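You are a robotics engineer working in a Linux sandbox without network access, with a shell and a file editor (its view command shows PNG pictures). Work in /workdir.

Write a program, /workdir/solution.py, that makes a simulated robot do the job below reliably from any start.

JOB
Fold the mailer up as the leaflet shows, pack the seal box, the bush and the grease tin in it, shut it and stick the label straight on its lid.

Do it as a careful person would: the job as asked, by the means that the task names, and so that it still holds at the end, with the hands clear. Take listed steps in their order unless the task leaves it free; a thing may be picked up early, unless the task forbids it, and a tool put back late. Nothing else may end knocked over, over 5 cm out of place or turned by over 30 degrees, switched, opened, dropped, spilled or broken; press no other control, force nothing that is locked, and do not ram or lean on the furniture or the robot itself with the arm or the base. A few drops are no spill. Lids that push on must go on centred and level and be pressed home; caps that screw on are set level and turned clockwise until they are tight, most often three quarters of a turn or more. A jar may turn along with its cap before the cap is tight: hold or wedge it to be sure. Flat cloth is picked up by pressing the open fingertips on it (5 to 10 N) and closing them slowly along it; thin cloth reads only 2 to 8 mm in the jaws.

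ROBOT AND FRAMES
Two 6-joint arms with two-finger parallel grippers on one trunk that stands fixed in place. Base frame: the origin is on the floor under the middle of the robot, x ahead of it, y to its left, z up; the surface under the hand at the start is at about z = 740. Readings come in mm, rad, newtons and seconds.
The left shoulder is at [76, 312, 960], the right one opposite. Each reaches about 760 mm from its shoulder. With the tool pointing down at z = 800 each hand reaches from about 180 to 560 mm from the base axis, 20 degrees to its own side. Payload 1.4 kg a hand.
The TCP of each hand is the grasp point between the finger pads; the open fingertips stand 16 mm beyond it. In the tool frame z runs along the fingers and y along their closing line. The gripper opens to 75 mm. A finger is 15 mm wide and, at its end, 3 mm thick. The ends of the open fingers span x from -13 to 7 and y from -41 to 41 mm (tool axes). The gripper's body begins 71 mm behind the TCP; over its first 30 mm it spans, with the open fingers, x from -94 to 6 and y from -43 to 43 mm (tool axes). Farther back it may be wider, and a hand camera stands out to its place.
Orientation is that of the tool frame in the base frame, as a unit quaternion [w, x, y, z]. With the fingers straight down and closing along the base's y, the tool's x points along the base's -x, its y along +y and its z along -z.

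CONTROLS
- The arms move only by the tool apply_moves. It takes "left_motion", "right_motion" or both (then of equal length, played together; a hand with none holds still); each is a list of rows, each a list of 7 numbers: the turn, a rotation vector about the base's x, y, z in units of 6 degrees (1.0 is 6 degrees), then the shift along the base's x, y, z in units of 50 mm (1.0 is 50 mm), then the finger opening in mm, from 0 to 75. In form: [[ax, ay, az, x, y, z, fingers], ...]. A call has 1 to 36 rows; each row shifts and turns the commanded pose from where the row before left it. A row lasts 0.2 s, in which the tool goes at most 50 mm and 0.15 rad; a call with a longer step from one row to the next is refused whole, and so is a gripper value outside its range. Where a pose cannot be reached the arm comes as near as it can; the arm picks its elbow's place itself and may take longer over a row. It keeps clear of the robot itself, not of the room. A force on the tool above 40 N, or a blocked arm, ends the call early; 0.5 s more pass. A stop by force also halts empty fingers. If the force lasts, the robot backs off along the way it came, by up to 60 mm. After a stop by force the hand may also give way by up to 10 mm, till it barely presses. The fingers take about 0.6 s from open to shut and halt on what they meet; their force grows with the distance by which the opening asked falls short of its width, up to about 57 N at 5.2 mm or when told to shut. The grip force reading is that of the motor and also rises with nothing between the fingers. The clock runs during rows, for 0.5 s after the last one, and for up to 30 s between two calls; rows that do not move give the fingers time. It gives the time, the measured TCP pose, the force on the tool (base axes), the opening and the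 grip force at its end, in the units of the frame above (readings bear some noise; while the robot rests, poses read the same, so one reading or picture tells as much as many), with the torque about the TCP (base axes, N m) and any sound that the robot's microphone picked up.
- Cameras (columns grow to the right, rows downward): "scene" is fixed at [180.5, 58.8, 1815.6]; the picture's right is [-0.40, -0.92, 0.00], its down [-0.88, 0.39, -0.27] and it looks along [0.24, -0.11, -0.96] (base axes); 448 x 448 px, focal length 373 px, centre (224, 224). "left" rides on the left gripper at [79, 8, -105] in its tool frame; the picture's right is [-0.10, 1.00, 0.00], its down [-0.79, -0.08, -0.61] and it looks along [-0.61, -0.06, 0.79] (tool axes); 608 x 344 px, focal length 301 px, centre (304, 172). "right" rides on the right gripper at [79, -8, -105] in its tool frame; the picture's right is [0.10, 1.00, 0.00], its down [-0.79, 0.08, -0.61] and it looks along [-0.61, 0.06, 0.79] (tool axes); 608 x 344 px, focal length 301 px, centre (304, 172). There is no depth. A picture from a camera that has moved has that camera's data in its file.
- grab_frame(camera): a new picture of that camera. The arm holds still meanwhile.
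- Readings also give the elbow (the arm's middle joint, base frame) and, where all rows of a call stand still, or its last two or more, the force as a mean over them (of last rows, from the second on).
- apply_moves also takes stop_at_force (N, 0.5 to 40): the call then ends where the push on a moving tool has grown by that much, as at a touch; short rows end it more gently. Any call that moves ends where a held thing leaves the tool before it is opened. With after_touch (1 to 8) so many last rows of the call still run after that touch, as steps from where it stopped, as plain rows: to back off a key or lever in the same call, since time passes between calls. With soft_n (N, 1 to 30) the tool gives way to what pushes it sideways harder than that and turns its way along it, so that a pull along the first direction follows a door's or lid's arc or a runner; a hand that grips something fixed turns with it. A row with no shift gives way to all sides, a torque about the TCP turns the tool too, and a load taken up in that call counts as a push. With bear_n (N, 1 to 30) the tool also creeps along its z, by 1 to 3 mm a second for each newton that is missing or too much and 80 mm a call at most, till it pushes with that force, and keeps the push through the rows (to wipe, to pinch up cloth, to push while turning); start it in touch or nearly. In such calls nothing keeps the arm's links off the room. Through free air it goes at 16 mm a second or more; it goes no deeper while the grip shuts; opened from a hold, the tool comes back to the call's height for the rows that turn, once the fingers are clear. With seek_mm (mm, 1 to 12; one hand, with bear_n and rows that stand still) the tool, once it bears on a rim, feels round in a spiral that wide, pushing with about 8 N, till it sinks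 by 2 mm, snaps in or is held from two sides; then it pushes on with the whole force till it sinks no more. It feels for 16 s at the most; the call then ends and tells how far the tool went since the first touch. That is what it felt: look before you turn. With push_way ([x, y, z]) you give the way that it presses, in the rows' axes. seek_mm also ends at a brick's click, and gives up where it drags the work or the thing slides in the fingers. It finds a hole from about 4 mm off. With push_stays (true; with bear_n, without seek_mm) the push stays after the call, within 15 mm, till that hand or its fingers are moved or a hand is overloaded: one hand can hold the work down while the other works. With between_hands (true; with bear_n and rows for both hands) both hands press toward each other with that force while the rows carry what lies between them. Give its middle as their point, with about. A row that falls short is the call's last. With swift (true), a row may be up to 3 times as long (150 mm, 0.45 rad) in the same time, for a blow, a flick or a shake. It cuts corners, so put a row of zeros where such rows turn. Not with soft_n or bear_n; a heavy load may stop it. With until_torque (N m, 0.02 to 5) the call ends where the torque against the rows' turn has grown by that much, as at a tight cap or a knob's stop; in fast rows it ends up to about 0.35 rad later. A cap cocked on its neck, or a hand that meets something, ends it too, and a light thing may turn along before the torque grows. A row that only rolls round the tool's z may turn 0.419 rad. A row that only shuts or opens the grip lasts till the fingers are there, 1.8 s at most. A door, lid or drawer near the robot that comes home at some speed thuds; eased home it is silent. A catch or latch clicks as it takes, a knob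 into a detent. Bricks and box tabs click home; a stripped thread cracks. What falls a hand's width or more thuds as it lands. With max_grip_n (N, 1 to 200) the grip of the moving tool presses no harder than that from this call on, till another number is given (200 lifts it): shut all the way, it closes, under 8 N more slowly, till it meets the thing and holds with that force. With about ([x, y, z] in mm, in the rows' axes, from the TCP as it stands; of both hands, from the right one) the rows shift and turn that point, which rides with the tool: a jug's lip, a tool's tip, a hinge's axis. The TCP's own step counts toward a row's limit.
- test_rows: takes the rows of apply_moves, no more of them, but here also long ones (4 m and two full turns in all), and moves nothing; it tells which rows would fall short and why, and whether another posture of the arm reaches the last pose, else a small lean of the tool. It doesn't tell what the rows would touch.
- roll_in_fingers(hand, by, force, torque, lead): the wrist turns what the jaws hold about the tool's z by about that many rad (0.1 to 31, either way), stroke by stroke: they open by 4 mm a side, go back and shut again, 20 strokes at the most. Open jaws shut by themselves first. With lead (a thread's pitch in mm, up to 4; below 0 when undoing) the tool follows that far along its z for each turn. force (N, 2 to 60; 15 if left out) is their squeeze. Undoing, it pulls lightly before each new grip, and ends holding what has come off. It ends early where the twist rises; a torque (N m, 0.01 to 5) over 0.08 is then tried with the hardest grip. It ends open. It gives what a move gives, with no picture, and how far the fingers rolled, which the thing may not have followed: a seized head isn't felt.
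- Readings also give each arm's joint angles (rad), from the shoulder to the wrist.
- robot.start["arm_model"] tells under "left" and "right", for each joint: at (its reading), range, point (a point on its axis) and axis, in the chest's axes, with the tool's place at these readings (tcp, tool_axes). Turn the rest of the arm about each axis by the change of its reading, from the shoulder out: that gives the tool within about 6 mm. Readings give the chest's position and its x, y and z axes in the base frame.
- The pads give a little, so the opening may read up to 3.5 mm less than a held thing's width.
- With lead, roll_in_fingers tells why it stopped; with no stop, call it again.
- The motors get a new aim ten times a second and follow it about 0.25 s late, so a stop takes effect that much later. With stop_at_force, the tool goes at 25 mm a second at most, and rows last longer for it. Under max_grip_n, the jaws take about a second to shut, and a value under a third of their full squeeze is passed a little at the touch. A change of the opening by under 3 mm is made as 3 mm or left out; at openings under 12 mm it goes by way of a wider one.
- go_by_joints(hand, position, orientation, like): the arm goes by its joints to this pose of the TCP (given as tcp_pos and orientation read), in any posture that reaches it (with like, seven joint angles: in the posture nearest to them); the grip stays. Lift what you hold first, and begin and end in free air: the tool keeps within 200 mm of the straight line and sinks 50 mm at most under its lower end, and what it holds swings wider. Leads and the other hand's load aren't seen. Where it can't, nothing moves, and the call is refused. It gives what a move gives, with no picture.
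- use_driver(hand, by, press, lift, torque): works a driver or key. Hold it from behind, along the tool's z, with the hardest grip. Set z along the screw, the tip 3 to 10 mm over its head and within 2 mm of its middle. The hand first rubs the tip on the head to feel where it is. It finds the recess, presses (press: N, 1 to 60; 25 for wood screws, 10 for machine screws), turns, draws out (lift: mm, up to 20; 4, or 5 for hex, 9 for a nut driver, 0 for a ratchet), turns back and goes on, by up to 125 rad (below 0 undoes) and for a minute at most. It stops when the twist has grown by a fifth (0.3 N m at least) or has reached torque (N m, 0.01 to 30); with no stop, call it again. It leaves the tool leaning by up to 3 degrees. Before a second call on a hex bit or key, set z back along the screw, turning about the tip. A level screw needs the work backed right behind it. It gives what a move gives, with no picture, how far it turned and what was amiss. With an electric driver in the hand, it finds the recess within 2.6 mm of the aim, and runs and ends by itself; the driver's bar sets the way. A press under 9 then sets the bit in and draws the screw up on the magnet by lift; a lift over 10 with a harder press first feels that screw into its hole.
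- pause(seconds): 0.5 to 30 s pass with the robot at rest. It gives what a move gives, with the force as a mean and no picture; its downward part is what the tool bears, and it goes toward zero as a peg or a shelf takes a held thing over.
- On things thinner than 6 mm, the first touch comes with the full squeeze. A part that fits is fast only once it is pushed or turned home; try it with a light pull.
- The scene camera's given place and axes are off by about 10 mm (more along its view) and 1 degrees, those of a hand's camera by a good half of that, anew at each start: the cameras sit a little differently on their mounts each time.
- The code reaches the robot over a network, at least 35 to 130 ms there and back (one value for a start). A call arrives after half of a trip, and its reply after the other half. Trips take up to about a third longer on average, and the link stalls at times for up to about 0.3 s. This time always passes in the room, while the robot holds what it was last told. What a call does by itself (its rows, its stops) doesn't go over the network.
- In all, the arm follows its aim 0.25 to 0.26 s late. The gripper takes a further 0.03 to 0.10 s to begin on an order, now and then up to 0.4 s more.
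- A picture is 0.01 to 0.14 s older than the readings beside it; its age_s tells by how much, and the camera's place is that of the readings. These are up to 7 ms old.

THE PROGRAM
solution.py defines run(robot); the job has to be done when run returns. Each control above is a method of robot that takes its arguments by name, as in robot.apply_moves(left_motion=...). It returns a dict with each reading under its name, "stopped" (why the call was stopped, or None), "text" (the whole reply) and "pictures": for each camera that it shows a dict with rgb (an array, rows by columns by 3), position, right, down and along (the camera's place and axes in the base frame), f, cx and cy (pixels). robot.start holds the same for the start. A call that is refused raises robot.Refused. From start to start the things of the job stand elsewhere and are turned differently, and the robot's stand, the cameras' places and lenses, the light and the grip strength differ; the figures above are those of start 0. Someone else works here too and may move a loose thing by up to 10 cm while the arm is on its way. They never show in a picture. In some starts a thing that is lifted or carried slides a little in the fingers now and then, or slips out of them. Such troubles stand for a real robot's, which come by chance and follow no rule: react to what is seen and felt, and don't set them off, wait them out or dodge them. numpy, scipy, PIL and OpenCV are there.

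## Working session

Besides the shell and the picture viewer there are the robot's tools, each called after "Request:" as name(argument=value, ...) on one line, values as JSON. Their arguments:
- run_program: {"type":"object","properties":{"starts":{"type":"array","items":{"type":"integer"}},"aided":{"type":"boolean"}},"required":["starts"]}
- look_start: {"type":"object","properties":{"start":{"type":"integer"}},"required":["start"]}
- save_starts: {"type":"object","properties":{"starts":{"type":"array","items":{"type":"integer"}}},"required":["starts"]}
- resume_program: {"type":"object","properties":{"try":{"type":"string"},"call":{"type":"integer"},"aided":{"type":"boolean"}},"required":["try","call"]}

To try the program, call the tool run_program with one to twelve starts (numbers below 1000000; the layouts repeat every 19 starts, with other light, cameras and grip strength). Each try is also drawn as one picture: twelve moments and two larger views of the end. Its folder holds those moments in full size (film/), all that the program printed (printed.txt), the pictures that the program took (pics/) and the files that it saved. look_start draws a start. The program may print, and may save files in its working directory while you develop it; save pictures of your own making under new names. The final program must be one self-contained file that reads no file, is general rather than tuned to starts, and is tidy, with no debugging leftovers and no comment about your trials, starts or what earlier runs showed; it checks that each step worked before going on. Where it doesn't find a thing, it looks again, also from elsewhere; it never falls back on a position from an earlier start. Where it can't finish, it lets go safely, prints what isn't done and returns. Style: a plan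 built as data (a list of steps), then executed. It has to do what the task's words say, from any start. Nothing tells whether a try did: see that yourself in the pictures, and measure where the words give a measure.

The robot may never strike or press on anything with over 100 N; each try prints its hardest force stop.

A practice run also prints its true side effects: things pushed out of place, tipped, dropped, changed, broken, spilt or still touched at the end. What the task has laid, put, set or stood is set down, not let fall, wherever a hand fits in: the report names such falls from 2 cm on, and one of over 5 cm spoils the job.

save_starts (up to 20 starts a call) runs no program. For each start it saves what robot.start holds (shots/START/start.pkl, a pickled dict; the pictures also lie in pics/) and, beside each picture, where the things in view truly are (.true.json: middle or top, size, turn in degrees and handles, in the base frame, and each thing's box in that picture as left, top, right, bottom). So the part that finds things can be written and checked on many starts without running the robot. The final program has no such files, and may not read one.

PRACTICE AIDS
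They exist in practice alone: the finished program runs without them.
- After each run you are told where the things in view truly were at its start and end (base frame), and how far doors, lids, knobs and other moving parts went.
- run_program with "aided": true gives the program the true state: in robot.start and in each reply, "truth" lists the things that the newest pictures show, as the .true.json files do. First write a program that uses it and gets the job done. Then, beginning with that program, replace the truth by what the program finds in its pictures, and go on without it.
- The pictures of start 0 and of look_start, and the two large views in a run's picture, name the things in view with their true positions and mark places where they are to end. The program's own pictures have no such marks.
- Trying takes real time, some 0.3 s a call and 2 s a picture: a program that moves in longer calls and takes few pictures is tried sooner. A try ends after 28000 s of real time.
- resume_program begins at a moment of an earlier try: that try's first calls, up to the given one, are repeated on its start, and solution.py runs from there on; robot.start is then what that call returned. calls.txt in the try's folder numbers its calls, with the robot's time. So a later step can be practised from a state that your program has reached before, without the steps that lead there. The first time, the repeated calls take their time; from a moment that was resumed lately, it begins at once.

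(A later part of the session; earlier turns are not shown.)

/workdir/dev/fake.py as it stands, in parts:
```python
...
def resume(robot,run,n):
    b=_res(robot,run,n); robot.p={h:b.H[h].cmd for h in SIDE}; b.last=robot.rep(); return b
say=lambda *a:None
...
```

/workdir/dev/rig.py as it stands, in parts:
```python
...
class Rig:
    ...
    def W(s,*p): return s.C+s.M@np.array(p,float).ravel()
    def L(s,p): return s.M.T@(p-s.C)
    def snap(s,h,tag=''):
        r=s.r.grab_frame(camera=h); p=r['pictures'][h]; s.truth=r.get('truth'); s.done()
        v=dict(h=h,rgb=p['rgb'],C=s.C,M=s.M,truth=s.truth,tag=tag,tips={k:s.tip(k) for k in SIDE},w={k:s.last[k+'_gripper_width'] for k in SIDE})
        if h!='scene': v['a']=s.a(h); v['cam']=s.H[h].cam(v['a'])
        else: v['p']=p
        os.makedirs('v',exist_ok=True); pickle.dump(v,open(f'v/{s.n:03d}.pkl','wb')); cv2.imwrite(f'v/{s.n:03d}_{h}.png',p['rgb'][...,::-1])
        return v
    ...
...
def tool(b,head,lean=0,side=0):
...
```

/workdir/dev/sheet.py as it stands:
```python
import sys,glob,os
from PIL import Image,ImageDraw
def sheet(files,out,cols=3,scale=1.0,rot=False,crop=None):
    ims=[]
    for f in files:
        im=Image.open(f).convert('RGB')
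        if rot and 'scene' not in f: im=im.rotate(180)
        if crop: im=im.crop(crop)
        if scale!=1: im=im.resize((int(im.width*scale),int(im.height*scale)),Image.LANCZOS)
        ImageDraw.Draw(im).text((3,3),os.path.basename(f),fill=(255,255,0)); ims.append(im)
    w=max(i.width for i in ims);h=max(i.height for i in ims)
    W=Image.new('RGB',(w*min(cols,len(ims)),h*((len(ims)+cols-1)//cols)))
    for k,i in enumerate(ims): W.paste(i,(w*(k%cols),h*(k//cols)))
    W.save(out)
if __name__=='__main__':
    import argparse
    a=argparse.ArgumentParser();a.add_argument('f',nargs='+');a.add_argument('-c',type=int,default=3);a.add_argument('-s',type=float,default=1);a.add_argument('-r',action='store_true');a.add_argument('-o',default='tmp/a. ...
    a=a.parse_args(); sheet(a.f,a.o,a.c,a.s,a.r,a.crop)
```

```bash
cd /workdir; cat dev/rig.py dev/e5.py dev/mk.sh dev/last.sh dev/fake.py dev/lib.py
```

```text
import cv2, os, sys, time
from scipy.optimize import least_squares
from scipy.ndimage import map_coordinates
LOG=open('log.txt','a') if os.path.exists('.link') else sys.stdout
def say(*a): print(*a,file=LOG,flush=True)
rv=lambda x:Rot.from_rotvec(x).as_matrix()
lg=lambda R:Rot.from_matrix(R).as_rotvec()
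ZT=2.6
TIP=A(7,0,16)
OUT=np.array([[11.0,-112.5],[87.3,-112.5],[87.4,-110.6],[111.7,-109],[136.6,-94.8],[136.6,-61.0],[137.0,-55.3],[150.0,-55.3],[150.1,-51.3],[212.4,-48.2],[212.4,48.2],[150.1,51.3],[150.0,55.3],[137.0,55.3],[136.6,61.0],[136.6,94.8],[111.7,109],[89.0,110.5],[86.8,116.7],[98.5,122.0],[109.0,131.3],[119.0,143.8],[129.1,159.8],[129.2,193.8],[80.0,211.1],[80.0,218.5],[74.8,219.0],[74.8,249.4],[72.8,257.6],[68.5,264.1],[62.5,268.7],[54.1,270.9],[0.0,270.9]])
def outline():
    P=[];N=[]
    for a,b in zip(OUT,OUT[1:]):
        L=np.linalg.norm(b-a)
        if L<7.5: continue
        d=(b-a)/L
        for t in np.arange(2.5,L-2.4,3):
            p=a+d*t
            if p[0]>205 and 13<abs(p[1])<42: continue
            for g in(1,-1): P.append([p[0]*g,p[1],ZT]);N.append([d[1]*g,-d[0],0])
    return np.array(P),np.array(N)
OP,ON=outline()
def proj(P,c,R,f=300.8):
    d=(P-c)@R; z=np.maximum(d[:,2],1); return np.c_[d[:,0]/z*f+303.5,d[:,1]/z*f+171.5]
def blue(rgb):
    x=rgb.astype('f4'); tan=(x[...,0]>x[...,2]*1.15)&(x[...,0]>80)
    k=np.median(x[...,2][tan]/x[...,0][tan]) if tan.sum()>500 else .7
    return x[...,2]-k*x[...,0]
FM=np.zeros((344,608),'u1'); cv2.fillPoly(FM,[np.array([(290,120),(318,120),(352,190),(412,260),(425,295),(480,305),(480,344),(130,344),(130,305),(185,295),(198,255),(260,190)])],1)
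def measure(b,P,N,c,R,w):
    uv=proj(P,c,R);t=proj(P+np.cross([0,0,1],N),c,R)-uv; n=np.c_[t[:,1],-t[:,0]];n/=np.linalg.norm(n,axis=1)[:,None]+1e-9
    n*=np.sign(((proj(P+N,c,R)-uv)*n).sum(1))[:,None]
    s=np.arange(-w-4,w+4.01,.5);Q=uv[:,None]+n[:,None]*s[None,:,None]
    g=map_coordinates(b,[Q[...,1],Q[...,0]],order=1,cval=np.nan)
    g[map_coordinates(FM,[Q[...,1],Q[...,0]],order=0)>0]=np.nan
    D=np.nan_to_num(g[:,:-12]-g[:,12:]);k=np.argmax(D[:,2:-2]-np.abs(s[8:-8])*.3,1)+8;r=np.arange(len(P))
    hi=(g[r,k-6]+g[r,k-7]+g[r,k-8])/3;lo=(g[r,k+6]+g[r,k+7]+g[r,k+8])/3
    W=g[r[:,None],k[:,None]+np.arange(-6,7)]
    e=s[k]-3.25+.5*np.clip((W-lo[:,None])/(hi-lo+1e-6)[:,None],-.3,1.3).sum(1)
    ok=np.isfinite(e)&(hi-lo>30)&(np.abs(lo)<.3*hi)&(((P-c)@R)[:,2]>30)
    return ok,uv+n*np.nan_to_num(e)[:,None],n
def fit_flat(b,c0,R0,ws=(35,25,15,8,4,3)):
    y=np.zeros(6);c,R=c0,R0
    for w in ws:
        ok,q,n=measure(b,OP,ON,c,R,w)
        if ok.sum()<40: return None
        f=lambda y:np.r_[((proj(OP[ok],c0+y[:3],rv(y[3:]/200)@R0)-q[ok])*n[ok]).sum(1),y*.02*w/3]
        s=least_squares(f,y,loss='cauchy',f_scale=w/5);y=s.x
        c,R=c0+y[:3],rv(y[3:]/200)@R0
    return dict(c=c,R=R,n=int(ok.sum()),res=np.median(abs(s.fun[:-6])),cov=np.linalg.inv(s.jac.T@s.jac))
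def grav(h,a):
    p,R,P,X=chain(h,a); m=A(1.5,1,.45,.4,.7)*9.81e-3
    C=np.array([(P[1]+P[2])/2,(P[2]+P[3])/2,(P[3]+P[4])/2,P[4]+R[:,2]*20,P[4]+R[:,2]*75])
    o=np.zeros(6)
    for j in range(1,6):
        d=m[j-1:]@(C[j-1:]-P[j]); o[j]=d[0]*X[j][1]-d[1]*X[j][0]
    return o
PRI=np.r_[1.5,1.5,2,3,2,2, .01,.08,.12,.3,.3,.01, 6,5,6, .6,.6,.6]
MEAN=np.r_[np.zeros(6),0,.05,.17,.8,.5,0,np.zeros(6)]
class Hand:
    def __init__(s,h,st):
        s.h=h; s.y=MEAN.copy(); p,R=np.array(st[h+'_tcp_pos']),Rq(st[h+'_orientation']); s.cmd=(p,R); s.grip=min(75,st[h+'_gripper_width'])
        c=st['pictures'].get(h)
        if c: s.mc=R.T@(c['position']-p); s.mR=Rot.from_matrix(R.T@np.c_[c['right'],c['down'],c['along']]).as_matrix()
        s.views=[]; s.goal=s.true(p,R); s.bias=np.zeros(3)
    def delta(s,a,y=None,g=None):
        y=s.y if y is None else y
        return np.radians(y[:6]+y[6:12]*(grav(s.h,a) if g is None else g))
    def true(s,p,R):
        a=ik(s.h,p,R)[0]; p,R=fk(s.h,a+s.delta(a)); return p+R@TIP,R
    def joints(s,t,R):
        b=ik(s.h,t-R@TIP,R)[0]; a=b-s.delta(b); return b-s.delta(a)
    def cam(s,a,y=None,g=None):
        y=s.y if y is None else y
        p,R=fk(s.h,a+s.delta(a,y,g)); return p+R@(s.mc+y[12:15]),R@s.mR@rv(np.radians(y[15:18]))
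def margin(h,a): return min((a-LIM[:,0]).min(),(LIM[:,1]-a).min(),a[2]+1.15)
class Rig:
    def __init__(s,robot,state=None):
        s.r=robot; s.last=robot.start; s.n=0; s.pics=[]
        if state: s.__dict__.update(state); s.H={}
        if state:
            for h,d in state['H'].items(): s.H[h]=Hand.__new__(Hand); s.H[h].__dict__.update(d)
        else: s.H={h:Hand(h,robot.start) for h in SIDE}
    def done(s):
        s.n+=1; os.makedirs('st',exist_ok=True)
        d={k:v for k,v in s.__dict__.items() if k not in('r','H','pics','last')}; d['H']={h:H.__dict__ for h,H in s.H.items()}
        pickle.dump(d,open(f'st/{s.n}.pkl','wb'))
    def a(s,h):
        a=canon(h,s.last[h+'_joint angles']); p=np.array(s.last[h+'_tcp_pos']); q,R,P,X=chain(h,a)
        return ik(h,p,R)[0]
    def tip(s,h): return s.H[h].true(*fk(h,s.a(h)))
    def W(s,*p): return s.C+s.M@np.array(p,float).ravel()
    def L(s,p): return s.M.T@(p-s.C)
    def snap(s,h,tag=''):
        r=s.r.grab_frame(camera=h); p=r['pictures'][h]; s.truth=r.get('truth'); s.done()
        v=dict(h=h,rgb=p['rgb'],C=s.C,M=s.M,truth=s.truth,tag=tag,tips={k:s.tip(k) for k in SIDE},w={k:s.last[k+'_gripper_width'] for k in SIDE})
        if h!='scene': v['a']=s.a(h); v['cam']=s.H[h].cam(v['a'])
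        else: v['p']=p
        os.makedirs('v',exist_ok=True); pickle.dump(v,open(f'v/{s.n:03d}.pkl','wb')); cv2.imwrite(f'v/{s.n:03d}_{h}.png',p['rgb'][...,::-1])
        return v
    def angles(s):
        m=[t for t in s.truth if t['name']=='mailer']
        say('   truth',s.n,[(s.L(np.array(t['centre'])).round(1).tolist(),t['yaw'],t['tilt']) for t in m],{''.join(w[0] for w in t['name'].split()[1:])+t['name'].split()[-1][1:]:round(t['now']) for t in s.truth if 'now' in t and abs(t['now'])>0.6})
    def rows(s,h,path,step,rstep,joint):
        H=s.H[h]; t,R=H.goal; out=[]
        for w in path:
            T=t if w[0] is None else np.array(w[0],float); Q=R if len(w)<2 or w[1] is None else w[1]
            if len(w)>2: H.grip=w[2]
            r=lg(Q@R.T); n=max(1,int(np.ceil(max(np.linalg.norm(T-t)/step,np.linalg.norm(r)/rstep,np.linalg.norm(T-t-(Q-R)@TIP)/45)-1e-6)))
            if joint:
                a0,a1=H.joints(t+H.bias,R),H.joints(T+H.bias,Q); F=[fk(h,a0+(a1-a0)*k) for k in np.linspace(0,1,13)]
                n=max(1,int(np.ceil(12*max(max(np.linalg.norm(x[0]-y[0])/step,np.linalg.norm(lg(x[1]@y[1].T))/rstep) for x,y in zip(F,F[1:])))))
            for k in np.arange(1,n+1)/n:
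                a=a0+(a1-a0)*k if joint else H.joints(t+(T-t)*k+H.bias,rv(r*k)@R)
                if margin(h,a)<0.02: raise RuntimeError(f'{h} out of reach {T} {np.degrees(a)}')
                p,F=fk(h,a); out.append([*map(float,np.r_[np.degrees(lg(F@H.cmd[1].T))/6,(p-H.cmd[0])/50]),float(H.grip)]); H.cmd=(p,F)
            t,R=T,Q
        H.goal=(t,R); return out
    def move(s,step=30,rstep=.12,quiet=False,joint=False,kw={},**paths):
        rows={h:s.rows(h,p,step,rstep,joint) for h,p in paths.items()}; n=max(map(len,rows.values()))
        for h in rows: rows[h]+=[[0,0,0,0,0,0,float(s.H[h].grip)]]*(n-len(rows[h]))
        for i in range(0,n,36):
            s.last=s.r.apply_moves(**{h+'_motion':r[i:i+36] for h,r in rows.items()},**kw); s.done()
            ex=[l for l in s.last['text'].split('\n') if not l.startswith(('left_','right_','t:','chest','left joints allow','right joints allow'))]
            if ex or s.last['stopped']: say('!!',s.n,s.last['stopped'],ex)
            if s.last['stopped']: break
            if any('out of reach' in e for e in ex): raise SystemExit
        s.truth=s.last.get('truth')
        if not quiet:
            for h in rows: s.show(h)
            if s.truth: s.angles()
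    def show(s,h):
        t,R=s.tip(h); G,Q=s.H[h].goal
        say(s.n,h[0],'t',s.last['t'],'goal',s.L(G),'err',s.M.T@(t-G),'F',s.M.T@np.array(s.last[h+'_ft_force']),'w',s.last[h+'_gripper_width'])
    def solve(s):
        hs=list(SIDE); C0,M0=s.C,s.M
        def res(x):
            o=[x[36:]/A(50,50,1,20)]; C=C0+x[36:39]; M=rz(x[39])@M0
            o[0][2]=C[2]-740
            for i,h in enumerate(hs):
                y=x[18*i:18*i+18]; H=s.H[h]; o.append((y-MEAN)/PRI)
                for v in H.views:
                    c,R=H.cam(v['a'],y,v['g']); o.append(v['L']@np.r_[M.T@(c-C)-v['c'],lg(M.T@R@v['R'].T)*200])
            return np.concatenate(o)
        r=least_squares(res,np.r_[s.H[hs[0]].y,s.H[hs[1]].y,0,0,0,0],x_scale=np.r_[PRI,PRI,3,3,1,1],max_nfev=8); x=r.x
        for i,h in enumerate(hs): H=s.H[h]; H.y=x[18*i:18*i+18]; H.goal=H.true(*H.cmd)
        s.C=C0+x[36:39]; s.M=rz(x[39])@M0; return np.mean(r.fun**2)
    def calib_view(s,h):
        v=s.snap(h); c,R=v['cam']; o=fit_flat(blue(v['rgb']),s.L(c),s.M.T@R)
        if o is None or o['res']>.35: say('bad view',o and o['res']); return
        o['a']=v['a']; o['g']=grav(h,v['a']); o['L']=np.linalg.cholesky(np.linalg.inv(o['cov']*.3**2+np.eye(6)*.6**2)).T
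        s.H[h].views.append(o); s.chi=s.solve()
    def calibrate(s):
        park={h:(A(270,-400*SIDE[h],930),DOWN,0) for h in SIDE}
        s.move(left=[park['left']],step=45,quiet=True,joint=True)
        for h in('right','left'):
            H=s.H[h]; rng=np.random.default_rng(0); cand=[]
            while len(cand)<150:
                R=rz(rng.uniform(-150,150))@ry(rng.uniform(-35,25))@rx(rng.uniform(-35,35))@DOWN
                t=s.W(rng.uniform(-50,50),rng.uniform(0,80),0)-R@A(-.61,0,.79)*rng.uniform(220,380)-R@A(72,0,-121)
                a=H.joints(t,R)
                if margin(h,a)<.15 or t[2]<830 or t[0]>520 or (R@A(-.61,0,.79))[2]>-.68 or min(t[0],(t+R@A(-51,0,-182))[0])<230: continue
                cand.append((a,t,R))
            J=np.array([c[0] for c in cand])*A(1,1,1,1.5,1.5,.7); pick=[int(np.argmin(np.linalg.norm(J-J.mean(0),axis=1)))]
            while len(pick)<8: pick.append(int(np.argmax(np.linalg.norm(J[:,None]-J[pick],axis=2).min(1))))
            for k in pick[:1]+sorted(pick[1:],key=lambda k:J[k,5]):
                s.move(**{h:[(*cand[k][1:],0),(None,)]},step=45,rstep=.14,quiet=True,joint=True); s.calib_view(h)
            s.move(**{h:[(A(330,-150*SIDE[h],920),DOWN),park[h]]},step=45,rstep=.14,quiet=True,joint=True)
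            say(h,s.H[h].y.round(2).tolist())
        say('mailer',s.C,np.degrees(lg(s.M)))
def begin(robot):
    b=Rig(robot); m=[t for t in robot.start['truth'] if t['name']=='mailer'][0]
    b.C=A(*m['centre'][:2],740); b.M=rz(m['yaw']); b.calibrate(); say('chi',b.chi,b.n); return b
def resume(robot,run,n):
    d=pickle.load(open(f'/workdir/runs/{run}/st/{n}.pkl','rb')); b=Rig(robot,d)
    for H in b.H.values(): H.goal=H.true(*H.cmd)
    return b
def tool(b,head,lean=0,side=0):
    """camera side faces the mailer-frame heading `head`; lean>0 moves the wrist that way; side>0 moves the tip to its left"""
    return b.M@rz(head)@ry(lean)@rx(side)@np.diag([1.,-1,-1])
def arc(b,u,r,angs): return [(b.W(u,-54-r*np.cos(np.radians(a)),1.3+r*np.sin(np.radians(a))),) for a in angs]
def run(robot):
    b=begin(robot)
    RL=tool(b,170,35); RR=tool(b,0,25,12)
    b.move(left=[(b.W(-75,20,100),RL),(b.W(-75,20,20),)],right=[(b.W(120,-125,140),RR),(b.W(60,-125,20),)])
    b.move(left=[(b.W(-75,20,-14),)],right=[(b.W(60,-125,-1),)],step=5)
    b.snap('left'); b.snap('scene'); b.snap('right')
    for v,z in[(-118,0),(-112,0),(-108,2),(-106,6),(-104,10),(-100,14)]:
        b.move(right=[(b.W(60,v,z),)],step=3)
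    b.snap('left')
    b.move(right=arc(b,60,48,[30,45]),step=6); b.snap('left')
    b.move(right=arc(b,60,48,[30,15]),step=6)
    b.move(right=arc(b,60,48,[30,45,60,75,90]),step=6); b.snap('left')
    b.move(right=arc(b,60,48,[75,60,45,30]),step=6); b.snap('left')
    b.move(right=arc(b,60,48,[45,60,75,90,105,120]),step=6); b.snap('left')
    b.move(right=arc(b,60,48,[105,90,75,60]),step=6); b.snap('left')
    b.move(right=arc(b,60,48,[75,90,105,120,135,150]),step=6); b.snap('left')
    b.move(right=arc(b,60,48,[135,120,105,90,75,60]),step=6); b.snap('left')
    b.last=robot.pause(seconds=20); b.done(); b.snap('left'); b.angles()
#!/bin/bash
cd /workdir; cat dev/base.py dev/kin.py dev/rig.py "$@" > solution.py; python3 -m py_compile solution.py
#!/bin/bash
cd /workdir; R=$(ls -d runs/* | tail -1); echo $R $(date +%T); cat $R/log.txt | cut -c1-190 | sed -e 's/  */ /g' | tail -n ${N:-200}; ls $R/v/*.png >/dev/null 2>&1 && python3 dev/sheet.py -c ${1:-4} -s ${2:-0.6} -r $(ls $R/v/*.png | tail -n ${3:-16})
"""dry run of solution.py against an ideal robot: checks reach and row limits only"""
import sys,pickle,json,numpy as np,os
exec(open('/workdir/solution.py').read())
class Refused(Exception): pass
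class Fake:
    Refused=Refused
    def __init__(s,i):
        s.start=pickle.load(open(f'/workdir/shots/{i}/start.pkl','rb')); s.start['truth']=json.load(open(f'/workdir/shots/{i}/pics/000_scene.true.json'))['things']
        s.p={h:(np.array(s.start[h+'_tcp_pos']),Rq(s.start[h+'_orientation'])) for h in SIDE}
    def rep(s):
        r=dict(s.start); r['text']=''; r.pop('truth')
        for h,(p,R) in s.p.items(): r[h+'_tcp_pos']=p; r[h+'_orientation']=qR(R); r[h+'_joint angles']=uncanon(h,ik(h,p,R)[0])
        return r
    def apply_moves(s,**k):
        for h in SIDE:
            for r in k.get(h+'_motion',[]):
                r=np.array(r); assert np.linalg.norm(r[3:6])<=1 and np.linalg.norm(r[:3])*6<=8.59,r
                s.p[h]=(s.p[h][0]+r[3:6]*50,rv(np.radians(r[:3]*6))@s.p[h][1])
        return s.rep()
    def pause(s,**k): return s.rep()
    def grab_frame(s,camera): return dict(pictures=s.start['pictures'],truth=[])
os.makedirs('/tmp/fake',exist_ok=True); os.chdir('/tmp/fake')
def begin(robot):
    b=Rig(robot); m=[t for t in robot.start['truth'] if t['name']=='mailer'][0]
    b.C=A(*m['centre'][:2],740); b.M=rz(m['yaw']); Rig.calib_view=lambda s,h:None; b.calibrate(); return b
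_res=resume
def resume(robot,run,n):
    b=_res(robot,run,n); robot.p={h:b.H[h].cmd for h in SIDE}; b.last=robot.rep(); return b
say=lambda *a:None
run(Fake(int(sys.argv[1]))); print('dry ok')
for f in('base','kin','rig'): exec(open(f'/workdir/dev/{f}.py').read())
from PIL import Image
```

View /workdir/start0/pics/000_scene.png

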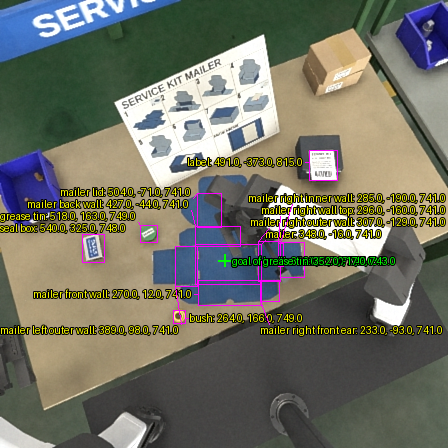

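```bash
cd /workdir; dev/last.sh 4 0.6 12 | tail -60; ls tmp
```

```text
runs/010_start5 19:01:37
right [0.0, -0.44, -0.7, 1.15, -2.51, -0.66, -0.0, 0.01, 0.27, 0.42, 0.37, -0.0, -2.04, -4.15, 8.95, -0.27, -0.37, -0.2]
left [-0.6, -0.06, -1.1, 1.51, 1.12, 3.89, 0.0, 0.03, 0.15, 0.48, 0.3, 0.0, -5.53, 4.68, -4.83, 0.04, -0.0, 0.25]
mailer [434.8 -51.5 739.4] [ -0. -0. -90.7]
chi 1.0542969328645544 35
36 l t 59.3 goal [-75. 20. 20.] err [0.1 0.1 2.2] F [-0.4 -1.6 0.6] w 0.0
36 r t 59.3 goal [ 60. -125. 20.] err [-1.1 0.8 1.5] F [-0.1 0.4 2.6] w 0.0
 truth 36 [([-0.6, 5.2, 1.6], -91.0, 0)] {}
37 l t 61.3 goal [-75. 20. -14.] err [ 1. 0.9 16.5] F [-1.6 -3.1 5.3] w 0.0
37 r t 61.3 goal [ 60. -125. -1.] err [-1.1 0.2 2.5] F [ 1.2 -2.9 5.6] w 0.0
 truth 37 [([-0.6, 5.2, 1.6], -91.0, 0)] {}
41 r t 62.9 goal [ 60. -118. 0.] err [-0.8 -2.6 1.4] F [ 2.5 -3.2 4.4] w 0.0
 truth 41 [([-0.6, 6.2, 1.6], -91.0, 0)] {}
42 r t 64.0 goal [ 60. -112. 0.] err [-0.5 -8.2 1.2] F [ 0.4 -3.6 6.1] w 0.0
 truth 42 [([-0.6, 6.2, 1.6], -91.0, 0)] {}
43 r t 65.0 goal [ 60. -108. 2.] err [ 0.2 -10.3 -0.3] F [ 0.9 -4.6 2.5] w 0.0
 truth 43 [([-0.6, 6.2, 1.6], -91.0, 0)] {}
44 r t 66.0 goal [ 60. -106. 6.] err [-1. -5.3 -1.4] F [ 0.9 -0.6 0.2] w 0.0
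 truth 44 [([-0.6, 6.2, 1.6], -91.0, 0)] {}
45 r t 67.0 goal [ 60. -104. 10.] err [-1.6 -3.7 -3.2] F [-0.5 0.2 -0.5] w 0.0
 truth 45 [([-0.6, 6.2, 1.6], -91.0, 0)] {}
46 r t 68.1 goal [ 60. -100. 14.] err [-0.1 -4.1 -3.6] F [0. 0. 0.5] w 0.0
 truth 46 [([-0.6, 6.2, 1.6], -91.0, 0)] {}
48 r t 70.0 goal [ 60. -87.9 35.2] err [ 0.2 -2.3 -3.7] F [ 0. 0. -0.6] w 0.0
 truth 48 [([-0.6, 6.2, 1.6], -91.0, 0)] {}
50 r t 72.0 goal [ 60. -100.4 13.7] err [-1.6 1.1 1.2] F [-0.1 1.1 1.6] w 0.0
 truth 50 [([-0.6, 6.2, 1.6], -91.0, 0)] {}
51 r t 75.6 goal [ 60. -54. 49.3] err [-0.1 -0.7 0.1] F [ 0.5 -0.9 0.5] w 0.0
 truth 51 [([-0.6, 6.2, 1.6], -91.0, 0)] {}
53 r t 78.8 goal [ 60. -95.6 25.3] err [-1.5 0.7 1.3] F [-0.2 1.2 -0.4] w 0.0
 truth 53 [([-0.6, 6.2, 1.6], -91.0, 0)] {}
55 r t 83.3 goal [ 60. -30. 42.9] err [ 0.7 -1.4 -0.8] F [ 1.1 -1.2 0.6] w 0.0
 truth 55 [([-0.6, 6.2, 1.6], -91.0, 0)] {}
57 r t 86.4 goal [ 60. -78. 42.9] err [-0.4 -0.5 -2.3] F [0.8 0.4 1. ] w 0.0
 truth 57 [([-0.6, 6.2, 1.6], -91.0, 0)] {}
59 r t 90.8 goal [ 60. -12.4 25.3] err [ 1.3 -3.4 -0.2] F [-1.2 -0. 0.8] w 0.0
 truth 59 [([-0.6, 6.2, 1.6], -91.0, 0)] {}
61 r t 95.1 goal [ 60. -78. 42.9] err [-1.1 0.3 -2.8] F [0.4 0.3 0.3] w 0.0
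 truth 61 [([-0.6, 6.2, 1.6], -91.0, 0)] {}
 truth 64 [([-0.6, 6.2, 1.6], -91.0, 0)] {}
a.png
all1.png
all2.png
ba.pkl
mosaic.npy
```

```bash
cd /workdir; cat > dev/e7.py <<'E'
def arc(b,u,r,angs): return [(b.W(u,-54-r*np.cos(np.radians(a)),1.3+r*np.sin(np.radians(a))),) for a in angs]
def run(robot):
    b=resume(robot,'010_start5',35)
    RL=tool(b,170,35); RR=tool(b,0,25,12)
    b.move(left=[(b.W(-75,20,100),RL),(b.W(-75,20,20),)],right=[(b.W(120,-125,140),RR),(b.W(60,-120,20),)],quiet=True)
    b.move(left=[(b.W(-75,20,-20),)],right=[(b.W(60,-120,-1),)],step=5)
    b.snap('scene')
    for v,z in[(-110,0),(-104,0),(-98,0),(-94,0),(-94,2),(-94,4),(-94,7),(-94,10),(-94,14),(-92,20),(-88,28)]:
        b.move(right=[(b.W(60,v,z),)],step=3)
    b.snap('left'); b.snap('scene')
E
dev/mk.sh dev/e7.py; python3 dev/fake.py 5
```

```text
dry ok
```

Request:
resume_program(try="010_start5", call=35, aided=true)

```text
start 5: the program ran to its end; ended at 73 s after 16 calls; force stops 0; side effects: pk mailer is still touched; picture: runs/011_start5/film.png
truly, at the start (base frame, mm): mailer middle [440.0, -51.0, 741.0], turned -91.0 degrees; seal box middle [476.0, 268.0, 748.0], turned -32.0 degrees; mailer inside top [444.0, -51.0, 743.0], turned -91.0 degrees; bush middle [608.0, 206.0, 749.0], turned 171.0 degrees; grease tin middle [608.0, 294.0, 749.0], turned -75.0 degrees; label middle [626.0, -426.0, 815.0], turned -94.0 degrees; mailer front wall middle [357.0, -50.0, 741.0], turned to 0.0 degrees (shut 90.0, open 0.0); mailer right front ear middle [357.0, -161.0, 741.0], turned to -0.0 degrees (shut 90.0, open 0.0); mailer left front ear middle [359.0, 61.0, 741.0], turned to -0.0 degrees (shut 90.0, open 0.0); mailer right outer wall middle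 [439.0, -171.0, 741.0], turned to -0.0 degrees (shut 90.0, open 0.0); mailer right wall top middle [438.0, -204.0, 741.0], turned to 0.0 degrees (shut 90.0, open 0.0); mailer left outer wall middle [441.0, 70.0, 741.0], turned to -0.0 degrees (shut 90.0, open 0.0); mailer right inner wall middle [438.0, -236.0, 741.0], turned to 0.0 degrees (shut 90.0, open 0.0); mailer left wall top middle [442.0, 103.0, 741.0], turned to 0.0 degrees (shut 90.0, open 0.0); mailer back wall middle [524.0, -51.0, 741.0], turned to -0.0 degrees (shut 90.0, open 0.0); mailer right back ear middle [521.0, -163.0, 741.0], turned to 0.0 degrees (shut 90.0, open 0.0)
truly, at the end (base frame, mm): mailer middle [445.0, -53.0, 741.0], turned -89.0 degrees; seal box middle [476.0, 268.0, 748.0], turned -32.0 degrees; mailer inside top [449.0, -53.0, 743.0], turned -89.0 degrees; bush middle [608.0, 206.0, 749.0], turned 171.0 degrees; label middle [626.0, -426.0, 815.0], turned -94.0 degrees; mailer left outer wall middle [442.0, 67.0, 742.0], turned to 0.0 degrees (shut 90.0, open 0.0); mailer front wall middle [362.0, -55.0, 742.0], turned to 0.0 degrees (shut 90.0, open 0.0); mailer left back ear middle [525.0, 60.0, 742.0], turned to 0.0 degrees (shut 90.0, open 0.0); mailer right front ear middle [366.0, -167.0, 742.0], turned to 0.0 degrees (shut 90.0, open 0.0); mailer left wall top middle [442.0, 100.0, 742.0], turned to -0.0 degrees (shut 90.0, open 0.0); mailer back wall middle [529.0, -51.0, 741.0], turned to -0.0 degrees (shut 90.0, open 0.0); mailer left inner wall middle [441.0, 132.0, 742.0], turned to -0.0 degrees (shut 90.0, open 0.0); mailer left front ear middle [361.0, 56.0, 742.0], turned to 0.0 degrees (shut 90.0, open 0.0); mailer right outer wall middle [448.0, -174.0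, 741.0], turned to -0.0 degrees (shut 90.0, open 0.0); mailer left lid wing middle [609.0, 52.0, 742.0], turned to 0.0 degrees (shut 90.0, open 0.0); mailer right wall top middle [449.0, -207.0, 741.0], turned to 0.0 degrees (shut 90.0, open 0.0)
truly, parts that move: mailer front wall turns from 90 (shut) to 0 (open) degrees: 0 at the start, 0 to 0 on the way, 0 at the end; mailer right front ear turns from 90 (shut) to 0 (open) degrees: -0 at the start, -0 to -0 on the way, 0 at the end; mailer left front ear turns from 90 (shut) to 0 (open) degrees: -0 at the start, -0 to -0 on the way, 0 at the end; mailer right outer wall turns from 90 (shut) to 0 (open) degrees: -0 at the start, -0 to -0 on the way, -0 at the end; mailer right wall top turns from 90 (shut) to 0 (open) degrees: 0 at the start, 0 to 0 on the way, 0 at the end; mailer left outer wall turns from 90 (shut) to 0 (open) degrees: -0 at the start, -0 to -0 on the way, 0 at the end; mailer right inner wall turns from 90 (shut) to 0 (open) degrees: 0 at the start, 0 to 0 on the way, 0 at the end; mailer left wall top turns from 90 (shut) to 0 (open) degrees: 0 at the start, 0 to 0 on the way, -0 at the end
```

```bash
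cd /workdir; dev/last.sh 3 0.8 12 | tail -60
```

```text
runs/011_start5 19:04:04
37 l t 61.5 goal [-75. 20. -20.] err [ 1.7 1.6 21.9] F [-2.8 -3.1 7.5] w 0.0
37 r t 61.5 goal [ 60. -120. -1.] err [-1.5 0.9 2.4] F [ 1.3 -1.6 5.6] w 0.0
 truth 37 [([-0.6, 6.2, 1.6], -91.0, 0)] {}
39 r t 63.0 goal [ 60. -110. 0.] err [-0.7 -4.6 1.3] F [ 0.7 -1.9 5. ] w 0.0
 truth 39 [([-0.6, 6.2, 1.6], -91.0, 0)] {}
40 r t 64.1 goal [ 60. -104. 0.] err [ -0.3 -10. 1.4] F [ 1.5 -3.4 5.5] w 0.0
 truth 40 [([-0.6, 6.2, 1.6], -91.0, 0)] {}
41 r t 65.1 goal [ 60. -98. 0.] err [ 0. -15.7 0.9] F [ 1.8 -5.6 8.9] w 0.0
 truth 41 [([0.4, 6.2, 1.6], -91.0, 0)] {}
42 r t 66.1 goal [ 60. -94. 0.] err [ 0.4 -19.4 0.8] F [ 1. -6.5 8.7] w 0.0
 truth 42 [([0.4, 6.2, 1.6], -91.0, 0)] {}
43 r t 67.0 goal [ 60. -94. 2.] err [ 0.4 -19.3 -0.9] F [ 0.8 -4.2 6.7] w 0.0
 truth 43 [([0.4, 6.2, 1.6], -91.0, 0)] {}
44 r t 67.8 goal [ 60. -94. 4.] err [ 0.4 -19.3 -2.8] F [-0. -4.8 7.2] w 0.0
 truth 44 [([0.4, 6.2, 1.6], -91.0, 0)] {}
45 r t 68.6 goal [ 60. -94. 7.] err [ 0.3 -14.5 -3.9] F [ 0.2 -1.3 0.8] w 0.0
 truth 45 [([0.4, 8.2, 1.6], -90.0, 0)] {}
46 r t 69.5 goal [ 60. -94. 10.] err [ 0.8 -9.9 -5.3] F [ 0.2 0.1 -0.9] w 0.0
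 truth 46 [([1.4, 10.2, 1.6], -89.0, 0)] {}
47 r t 70.5 goal [ 60. -94. 14.] err [-1. -5.5 -4.4] F [-0.8 -0.5 -0.8] w 0.0
 truth 47 [([1.4, 10.2, 1.6], -89.0, 0)] {}
48 r t 71.7 goal [ 60. -92. 20.] err [-2.8 -3.7 -3.8] F [ 0.5 -0.9 -0.6] w 0.0
 truth 48 [([1.4, 10.2, 1.6], -89.0, 0)] {}
49 r t 72.9 goal [ 60. -88. 28.] err [-1.4 -4.5 -4.5] F [ 0.2 -0.5 0.4] w 0.0
 truth 49 [([1.4, 10.2, 1.6], -89.0, 0)] {}
```

```bash
cd /workdir; cat > dev/e7.py <<'E'
def arc(b,u,r,angs): return [(b.W(u,-54-r*np.cos(np.radians(a)),1.3+r*np.sin(np.radians(a))),) for a in angs]
def run(robot):
    b=resume(robot,'010_start5',35)
    RL=tool(b,150,35); RR=tool(b,0,20,15); w=40; o=-RR[:,1]*w/2
    b.move(left=[(b.W(5,10,100),RL),(b.W(5,10,20),)],right=[(b.W(100,-125,140)+o,RR,w),(b.W(30,-118,20)+o,)],quiet=True)
    b.move(left=[(b.W(5,10,-30),)],right=[(b.W(30,-118,-1)+o,)],step=5)
    b.snap('scene'); say(b.M.T@o)
    for v,z in[(-106,0),(-94,0),(-94,3),(-94,6),(-94,9),(-94,12),(-94,16),(-92,22),(-88,30)]:
        b.move(right=[(b.W(30,v,z)+o,)],step=3)
    b.snap('left'); b.snap('scene'); b.snap('right')
E
dev/mk.sh dev/e7.py; python3 dev/fake.py 5
```

```text
dry ok
```

Request:
resume_program(try="010_start5", call=35, aided=true)

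```text
start 5: the program ran to its end; ended at 73 s after 15 calls; force stops 0; side effects: pk mailer is still touched; picture: runs/012_start5/film.png
truly, at the start (base frame, mm): mailer middle [440.0, -51.0, 741.0], turned -91.0 degrees; seal box middle [476.0, 268.0, 748.0], turned -32.0 degrees; mailer inside top [444.0, -51.0, 743.0], turned -91.0 degrees; bush middle [608.0, 206.0, 749.0], turned 171.0 degrees; grease tin middle [608.0, 294.0, 749.0], turned -75.0 degrees; label middle [626.0, -426.0, 815.0], turned -94.0 degrees; mailer front wall middle [357.0, -50.0, 741.0], turned to 0.0 degrees (shut 90.0, open 0.0); mailer right front ear middle [357.0, -161.0, 741.0], turned to -0.0 degrees (shut 90.0, open 0.0); mailer left front ear middle [359.0, 61.0, 741.0], turned to -0.0 degrees (shut 90.0, open 0.0); mailer right outer wall middle [439.0, -171.0, 741.0], turned to -0.0 degrees (shut 90.0, open 0.0); mailer right wall top middle [438.0, -204.0, 741.0], turned to 0.0 degrees (shut 90.0, open 0.0); mailer left outer wall middle [441.0, 70.0, 741.0], turned to -0.0 degrees (shut 90.0, open 0.0); mailer right inner wall middle [438.0, -236.0, 741.0], turned to 0.0 degrees (shut 90.0, open 0.0); mailer left wall top middle [442.0, 103.0, 741.0], turned to 0.0 degrees (shut 90.0, open 0.0); mailer back wall middle [524.0, -51.0, 741.0], turned to -0.0 degrees (shut 90.0, open 0.0); mailer right back ear middle [521.0, -163.0, 741.0], turned to 0.0 degrees (shut 90.0, open 0.0)
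truly, at the end (base frame, mm): mailer middle [444.0, -53.0, 741.0], turned -90.0 degrees; seal box middle [476.0, 268.0, 748.0], turned -32.0 degrees; mailer inside top [448.0, -53.0, 743.0], turned -90.0 degrees; grease tin middle [608.0, 294.0, 749.0], turned -75.0 degrees; label middle [626.0, -426.0, 815.0], turned -94.0 degrees; mailer front wall middle [360.0, -53.0, 742.0], turned to 0.0 degrees (shut 90.0, open 0.0); mailer back wall middle [527.0, -53.0, 741.0], turned to -0.0 degrees (shut 90.0, open 0.0); mailer right front ear middle [361.0, -164.0, 742.0], turned to 0.0 degrees (shut 90.0, open 0.0); mailer right outer wall middle [443.0, -173.0, 742.0], turned to 0.0 degrees (shut 90.0, open 0.0); mailer left outer wall middle [444.0, 68.0, 742.0], turned to 0.0 degrees (shut 90.0, open 0.0); mailer right back ear middle [526.0, -164.0, 742.0], turned to 0.0 degrees (shut 90.0, open 0.0); mailer left back ear middle [526.0, 58.0, 742.0], turned to 0.0 degrees (shut 90.0, open 0.0); mailer left front ear middle [362.0, 58.0, 742.0], turned to 0.0 degrees (shut 90.0, open 0.0); mailer lid middle [609.0, -53.0, 741.0], turned to 0.0 degrees (shut 90.0, open 0.0); mailer right wall top middle [443.0, -206.0, 742.0], turned to -0.0 degrees (shut 90.0, open 0.0); mailer left wall top middle [444.0, 101.0, 742.0], turned to -0.0 degrees (shut 90.0, open 0.0)
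truly, parts that move: mailer front wall turns from 90 (shut) to 0 (open) degrees: 0 at the start, 0 to 0 on the way, 0 at the end; mailer right front ear turns from 90 (shut) to 0 (open) degrees: -0 at the start, -0 to -0 on the way, 0 at the end; mailer left front ear turns from 90 (shut) to 0 (open) degrees: -0 at the start, -0 to -0 on the way, 0 at the end; mailer right outer wall turns from 90 (shut) to 0 (open) degrees: -0 at the start, -0 to -0 on the way, 0 at the end; mailer right wall top turns from 90 (shut) to 0 (open) degrees: 0 at the start, 0 to 0 on the way, -0 at the end; mailer left outer wall turns from 90 (shut) to 0 (open) degrees: -0 at the start, -0 to -0 on the way, 0 at the end; mailer right inner wall turns from 90 (shut) to 0 (open) degrees: 0 at the start, 0 to 0 on the way, 0 at the end; mailer left wall top turns from 90 (shut) to 0 (open) degrees: 0 at the start, 0 to 0 on the way, -0 at the end
```

```bash
cd /workdir; dev/last.sh 2 0.8 4 | tail -60
```

```text
runs/012_start5 19:06:08
37 l t 62.3 goal [ 5. 10. -30.] err [ 1. -0.1 31.4] F [-3.4 -0.6 9.8] w 0.0
37 r t 62.3 goal [ 31.8 -98.7 3.9] err [-1.1 0.5 2.9] F [ 1.2 -0.1 3.2] w 40.2
 truth 37 [([-0.6, 5.2, 1.6], -91.0, 0)] {}
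[ 1.8 19.3 4.9]
39 r t 64.1 goal [ 31.8 -86.7 4.9] err [ 0.4 -9.2 1. ] F [ 0.2 -3.2 5.2] w 40.2
 truth 39 [([-0.6, 5.2, 1.6], -91.0, 0)] {}
40 r t 65.5 goal [ 31.8 -74.7 4.9] err [ 0.8 -20.3 0.2] F [ 1.1 -6. 7.3] w 40.2
 truth 40 [([-0.6, 5.2, 1.6], -91.0, 0)] {}
41 r t 66.4 goal [ 31.8 -74.7 7.9] err [ 1.4 -16. -1.5] F [ 1. -2.8 1.2] w 40.2
 truth 41 [([-0.6, 6.2, 1.6], -91.0, 0)] {}
42 r t 67.2 goal [ 31.8 -74.7 10.9] err [ 1.3 -14.4 -3.8] F [ 1.5 -1.4 0.3] w 40.2
 truth 42 [([0.4, 7.2, 1.6], -90.0, 0)] {}
43 r t 68.0 goal [ 31.8 -74.7 13.9] err [ 0.7 -13.2 -6.1] F [ 0.1 -1. 0.4] w 40.2
 truth 43 [([1.4, 8.2, 1.6], -90.0, 0)] {}
44 r t 68.8 goal [ 31.8 -74.7 16.9] err [ 2.3 -12.9 -8.7] F [ 0.4 -0.5 -0.4] w 40.2
 truth 44 [([1.4, 9.2, 1.6], -90.0, 0)] {}
45 r t 69.9 goal [ 31.8 -74.7 20.9] err [-1.4 -6.6 -5.4] F [-0.1 -0.1 -0.9] w 40.2
 truth 45 [([1.4, 9.2, 1.6], -90.0, 0)] {}
46 r t 71.1 goal [ 31.8 -72.7 26.9] err [-2.3 -3.3 -4.8] F [ 0.2 -1.1 -1.4] w 40.2
 truth 46 [([1.4, 9.2, 1.6], -90.0, 0)] {}
47 r t 72.3 goal [ 31.8 -68.7 34.9] err [-1.4 -3.5 -5.7] F [ 0.3 -0.2 -1.3] w 40.2
 truth 47 [([1.4, 9.2, 1.6], -90.0, 0)] {}
```

View /workdir/tmp/a.png

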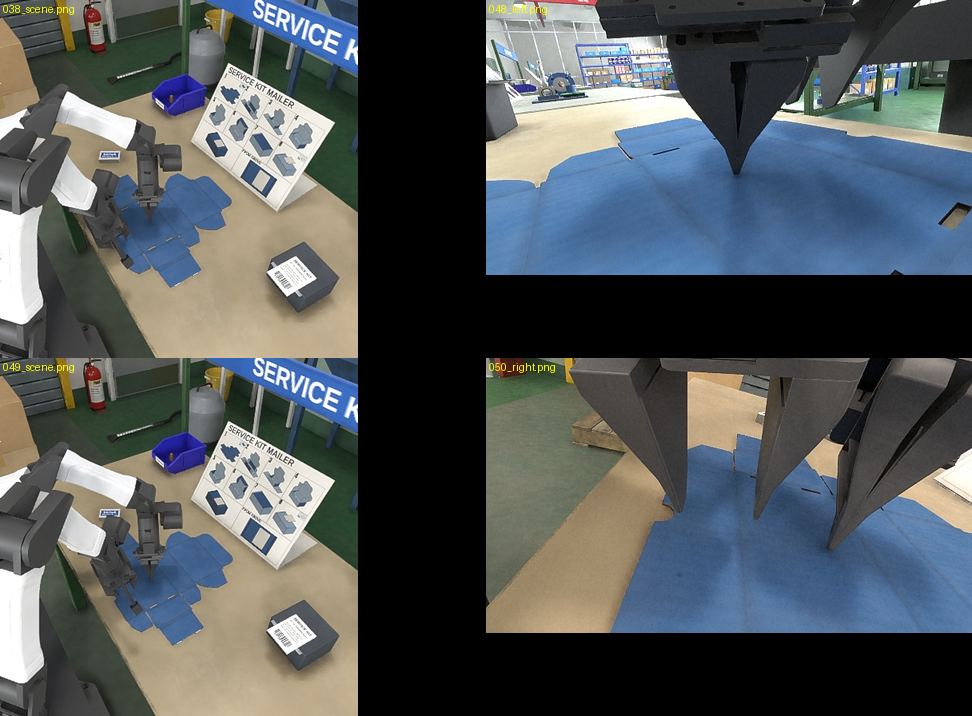

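```bash
cd /workdir; ls runs/012_start5 runs/012_start5/st; head -c 600 runs/012_start5/calls.txt; tail -n 4 runs/012_start5/calls.txt | cut -c1-400; cat dev/err.py | head -60
```

```text
runs/012_start5:
calls.txt
film
film.png
log.txt
pics
printed.txt
solution.py
st
v

runs/012_start5/st:
36.pkl
37.pkl
38.pkl
39.pkl
40.pkl
41.pkl
42.pkl
43.pkl
44.pkl
45.pkl
46.pkl
47.pkl
48.pkl
49.pkl
50.pkl
1 1.0 s apply_moves
2 3.1 s apply_moves
3 3.2 s grab_frame
4 6.8 s apply_moves
5 6.9 s grab_frame
6 9.0 s apply_moves
7 9.1 s grab_frame
8 11.2 s apply_moves
9 11.3 s grab_frame
10 15.6 s apply_moves
11 15.7 s grab_frame
12 18.3 s apply_moves
13 18.4 s grab_frame
14 20.6 s apply_moves
15 20.7 s grab_frame
16 22.3 s apply_moves
17 22.4 s grab_frame
18 26.4 s apply_moves
19 29.6 s apply_moves
20 29.7 s grab_frame
21 33.5 s apply_moves
22 33.7 s grab_frame
23 35.5 s apply_moves
24 35.6 s grab_frame
25 38.0 s apply_moves
26 38.1 s grab_frame
27 39.6 s apply_moves
28 39.8 s grab_frame
29 44.8 s app47 72.3 s apply_moves
48 72.4 s grab_frame
49 72.5 s grab_frame
50 72.7 s grab_frame
exec(open('/workdir/dev/base.py').read());exec(open('/workdir/dev/kin.py').read())
from scipy.optimize import least_squares
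np.set_printoptions(precision=2)
H,V=pickle.load(open('tmp/ba.pkl','rb'))
rv=lambda x:Rot.from_rotvec(x).as_matrix()
def grav(h,a):
    p,R,P,X=chain(h,a); ms=[(1.5,(P[1]+P[2])/2,1),(1.0,(P[2]+P[3])/2,2),(.45,(P[3]+P[4])/2,3),(.4,P[4]+R[:,2]*20,4),(.7,P[4]+R[:,2]*75,5)]
    return np.array([sum(np.cross(c-P[j],[0,0,-9.81e-3*m])@X[j] for m,c,k in ms if k>=j) for j in range(6)])
for run in('runs/004_start0','runs/004_start18'):
  for h in('right','left'):
    W=[v for v in V if v['run']==run and v['h']==h]
    for v in W:
        v['a']=canon(h,v['r'][h+'_joint angles']);p,R=np.array(v['r'][h+'_tcp_pos']),Rq(v['r'][h+'_orientation']);v['a']=ik(h,p,R)[0]
        v['mc']=R.T@(v['p']['position']-p);v['mR']=R.T@np.c_[v['p']['right'],v['p']['down'],v['p']['along']];v['g']=grav(h,v['a'])
        v['lag']=v['a']-ik(h,*v['cmd'])[0]
        v['L']=np.linalg.cholesky(np.linalg.inv(v['o']['cov']*.3**2+np.diag([.3]*3+[.3]*3)**2)).T
    def model(y,v,use):
        a=v['a']+np.radians(y[:6]*use[0]+y[6:12]*v['g']*use[1]+y[12:18]*np.sign(v['lag'])*use[2]+use[3]*(y[30:36]*np.sin(v['a'])+y[36:42]*np.cos(v['a'])))
        p,R=fk(h,a);c=p+R@(v['mc']+y[18:21]);Rc=R@v['mR']@rv(np.radians(y[21:24]))
        M=rv(np.radians(y[24:27]))@v['M'];return M.T@(c-v['C']-y[27:30]),M.T@Rc
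    def res(y,use,raw=False):
        o=[]
        for v in W:
            c,R=model(y,v,use);e=np.r_[c-v['c'],Rot.from_matrix(R@v['R'].T).as_rotvec()*200]
            if raw: t=A(0,0,0)+v['mR'].T@(A(0,0,16)-v['mc']);o.append(np.r_[(c+R@t)-(v['c']+v['R']@t),np.degrees(e[3:]/200)])
            else: o.append(v['L']@e)
        return np.array(o) if raw else np.r_[np.concatenate(o),y/np.r_[[3]*6,[1]*6,[1]*6,[4]*3,[.7]*3,.01,.01,.4,.5,.5,.5,[2]*12]]
    print(run,h);e=res(np.zeros(42),(0,0,0,0),True);print('raw mean',e.mean(0),'sd',e.std(0))
    for use in[(1,0,0,0),(1,1,0,0),(1,1,1,0),(1,1,0,1)]:
        y=least_squares(res,np.zeros(42),args=(use,)).x;e=res(y,use,True);print(use,'sd',e.std(0),'chi',np.mean(res(y,use)**2).round(2));print('   off',y[:6],'g',y[6:12],'b',y[12:18],'cam',y[18:24],y[26:30])
```

```bash
cd /workdir; python3 - <<'E'
s=open('dev/rig.py').read()
s=s.replace("d['H']={h:H.__dict__ for h,H in s.H.items()}\n","d['H']={h:H.__dict__ for h,H in s.H.items()}; d['rd']={k:v for k,v in s.last.items() if k!='pictures'}\n")
s=s.replace("(s.L(np.array(t['centre'])).round(1).tolist(),t['yaw'],t['tilt'])","(s.L(np.array(t['centre'])).round(0).tolist(),t['yaw'],t['tilt'])")
open('dev/rig.py','w').write(s)
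E
cat > dev/e7.py <<'E'
def run(robot):
    b=resume(robot,'010_start5',35)
    RL=tool(b,180,15); RR=tool(b,0,20,15); w=40; o=-RR[:,1]*w/2
    b.move(left=[(b.W(25,150,100),RL),(b.W(25,150,20),)],right=[(b.W(100,-125,140)+o,RR,w),(b.W(30,-114,20)+o,)],quiet=True)
    b.move(left=[(b.W(25,150,-10),)],right=[(b.W(30,-114,-1)+o,)],step=5)
    b.move(left=[(b.W(25,150,-25),)],step=5)
    b.move(left=[(b.W(25,150,-40),)],step=5)
    b.snap('scene'); say(b.M.T@o)
    for v,z in[(-100,0),(-88,0),(-88,3),(-88,6),(-88,9),(-88,12),(-88,16),(-88,22),(-88,30)]:
        b.move(right=[(b.W(30,v,z)+o,)],step=3)
        if z in(3,12): b.snap('right')
    b.snap('left'); b.snap('scene'); b.snap('right')
E
dev/mk.sh dev/e7.py; python3 dev/fake.py 5
```

```text
Traceback (most recent call last):
  File "/workdir/dev/fake.py", line 30, in <module>
    run(Fake(int(sys.argv[1]))); print('dry ok')
    ~~~^^^^^^^^^^^^^^^^^^^^^^^^
  File "<string>", line 252, in run
  File "<string>", line 188, in move
  File "<string>", line 183, in rows
RuntimeError: left out of reach [584.5 -78.4 839.4] [-29.8  71.5 -75.9  84.9 -10.   33. ]
```

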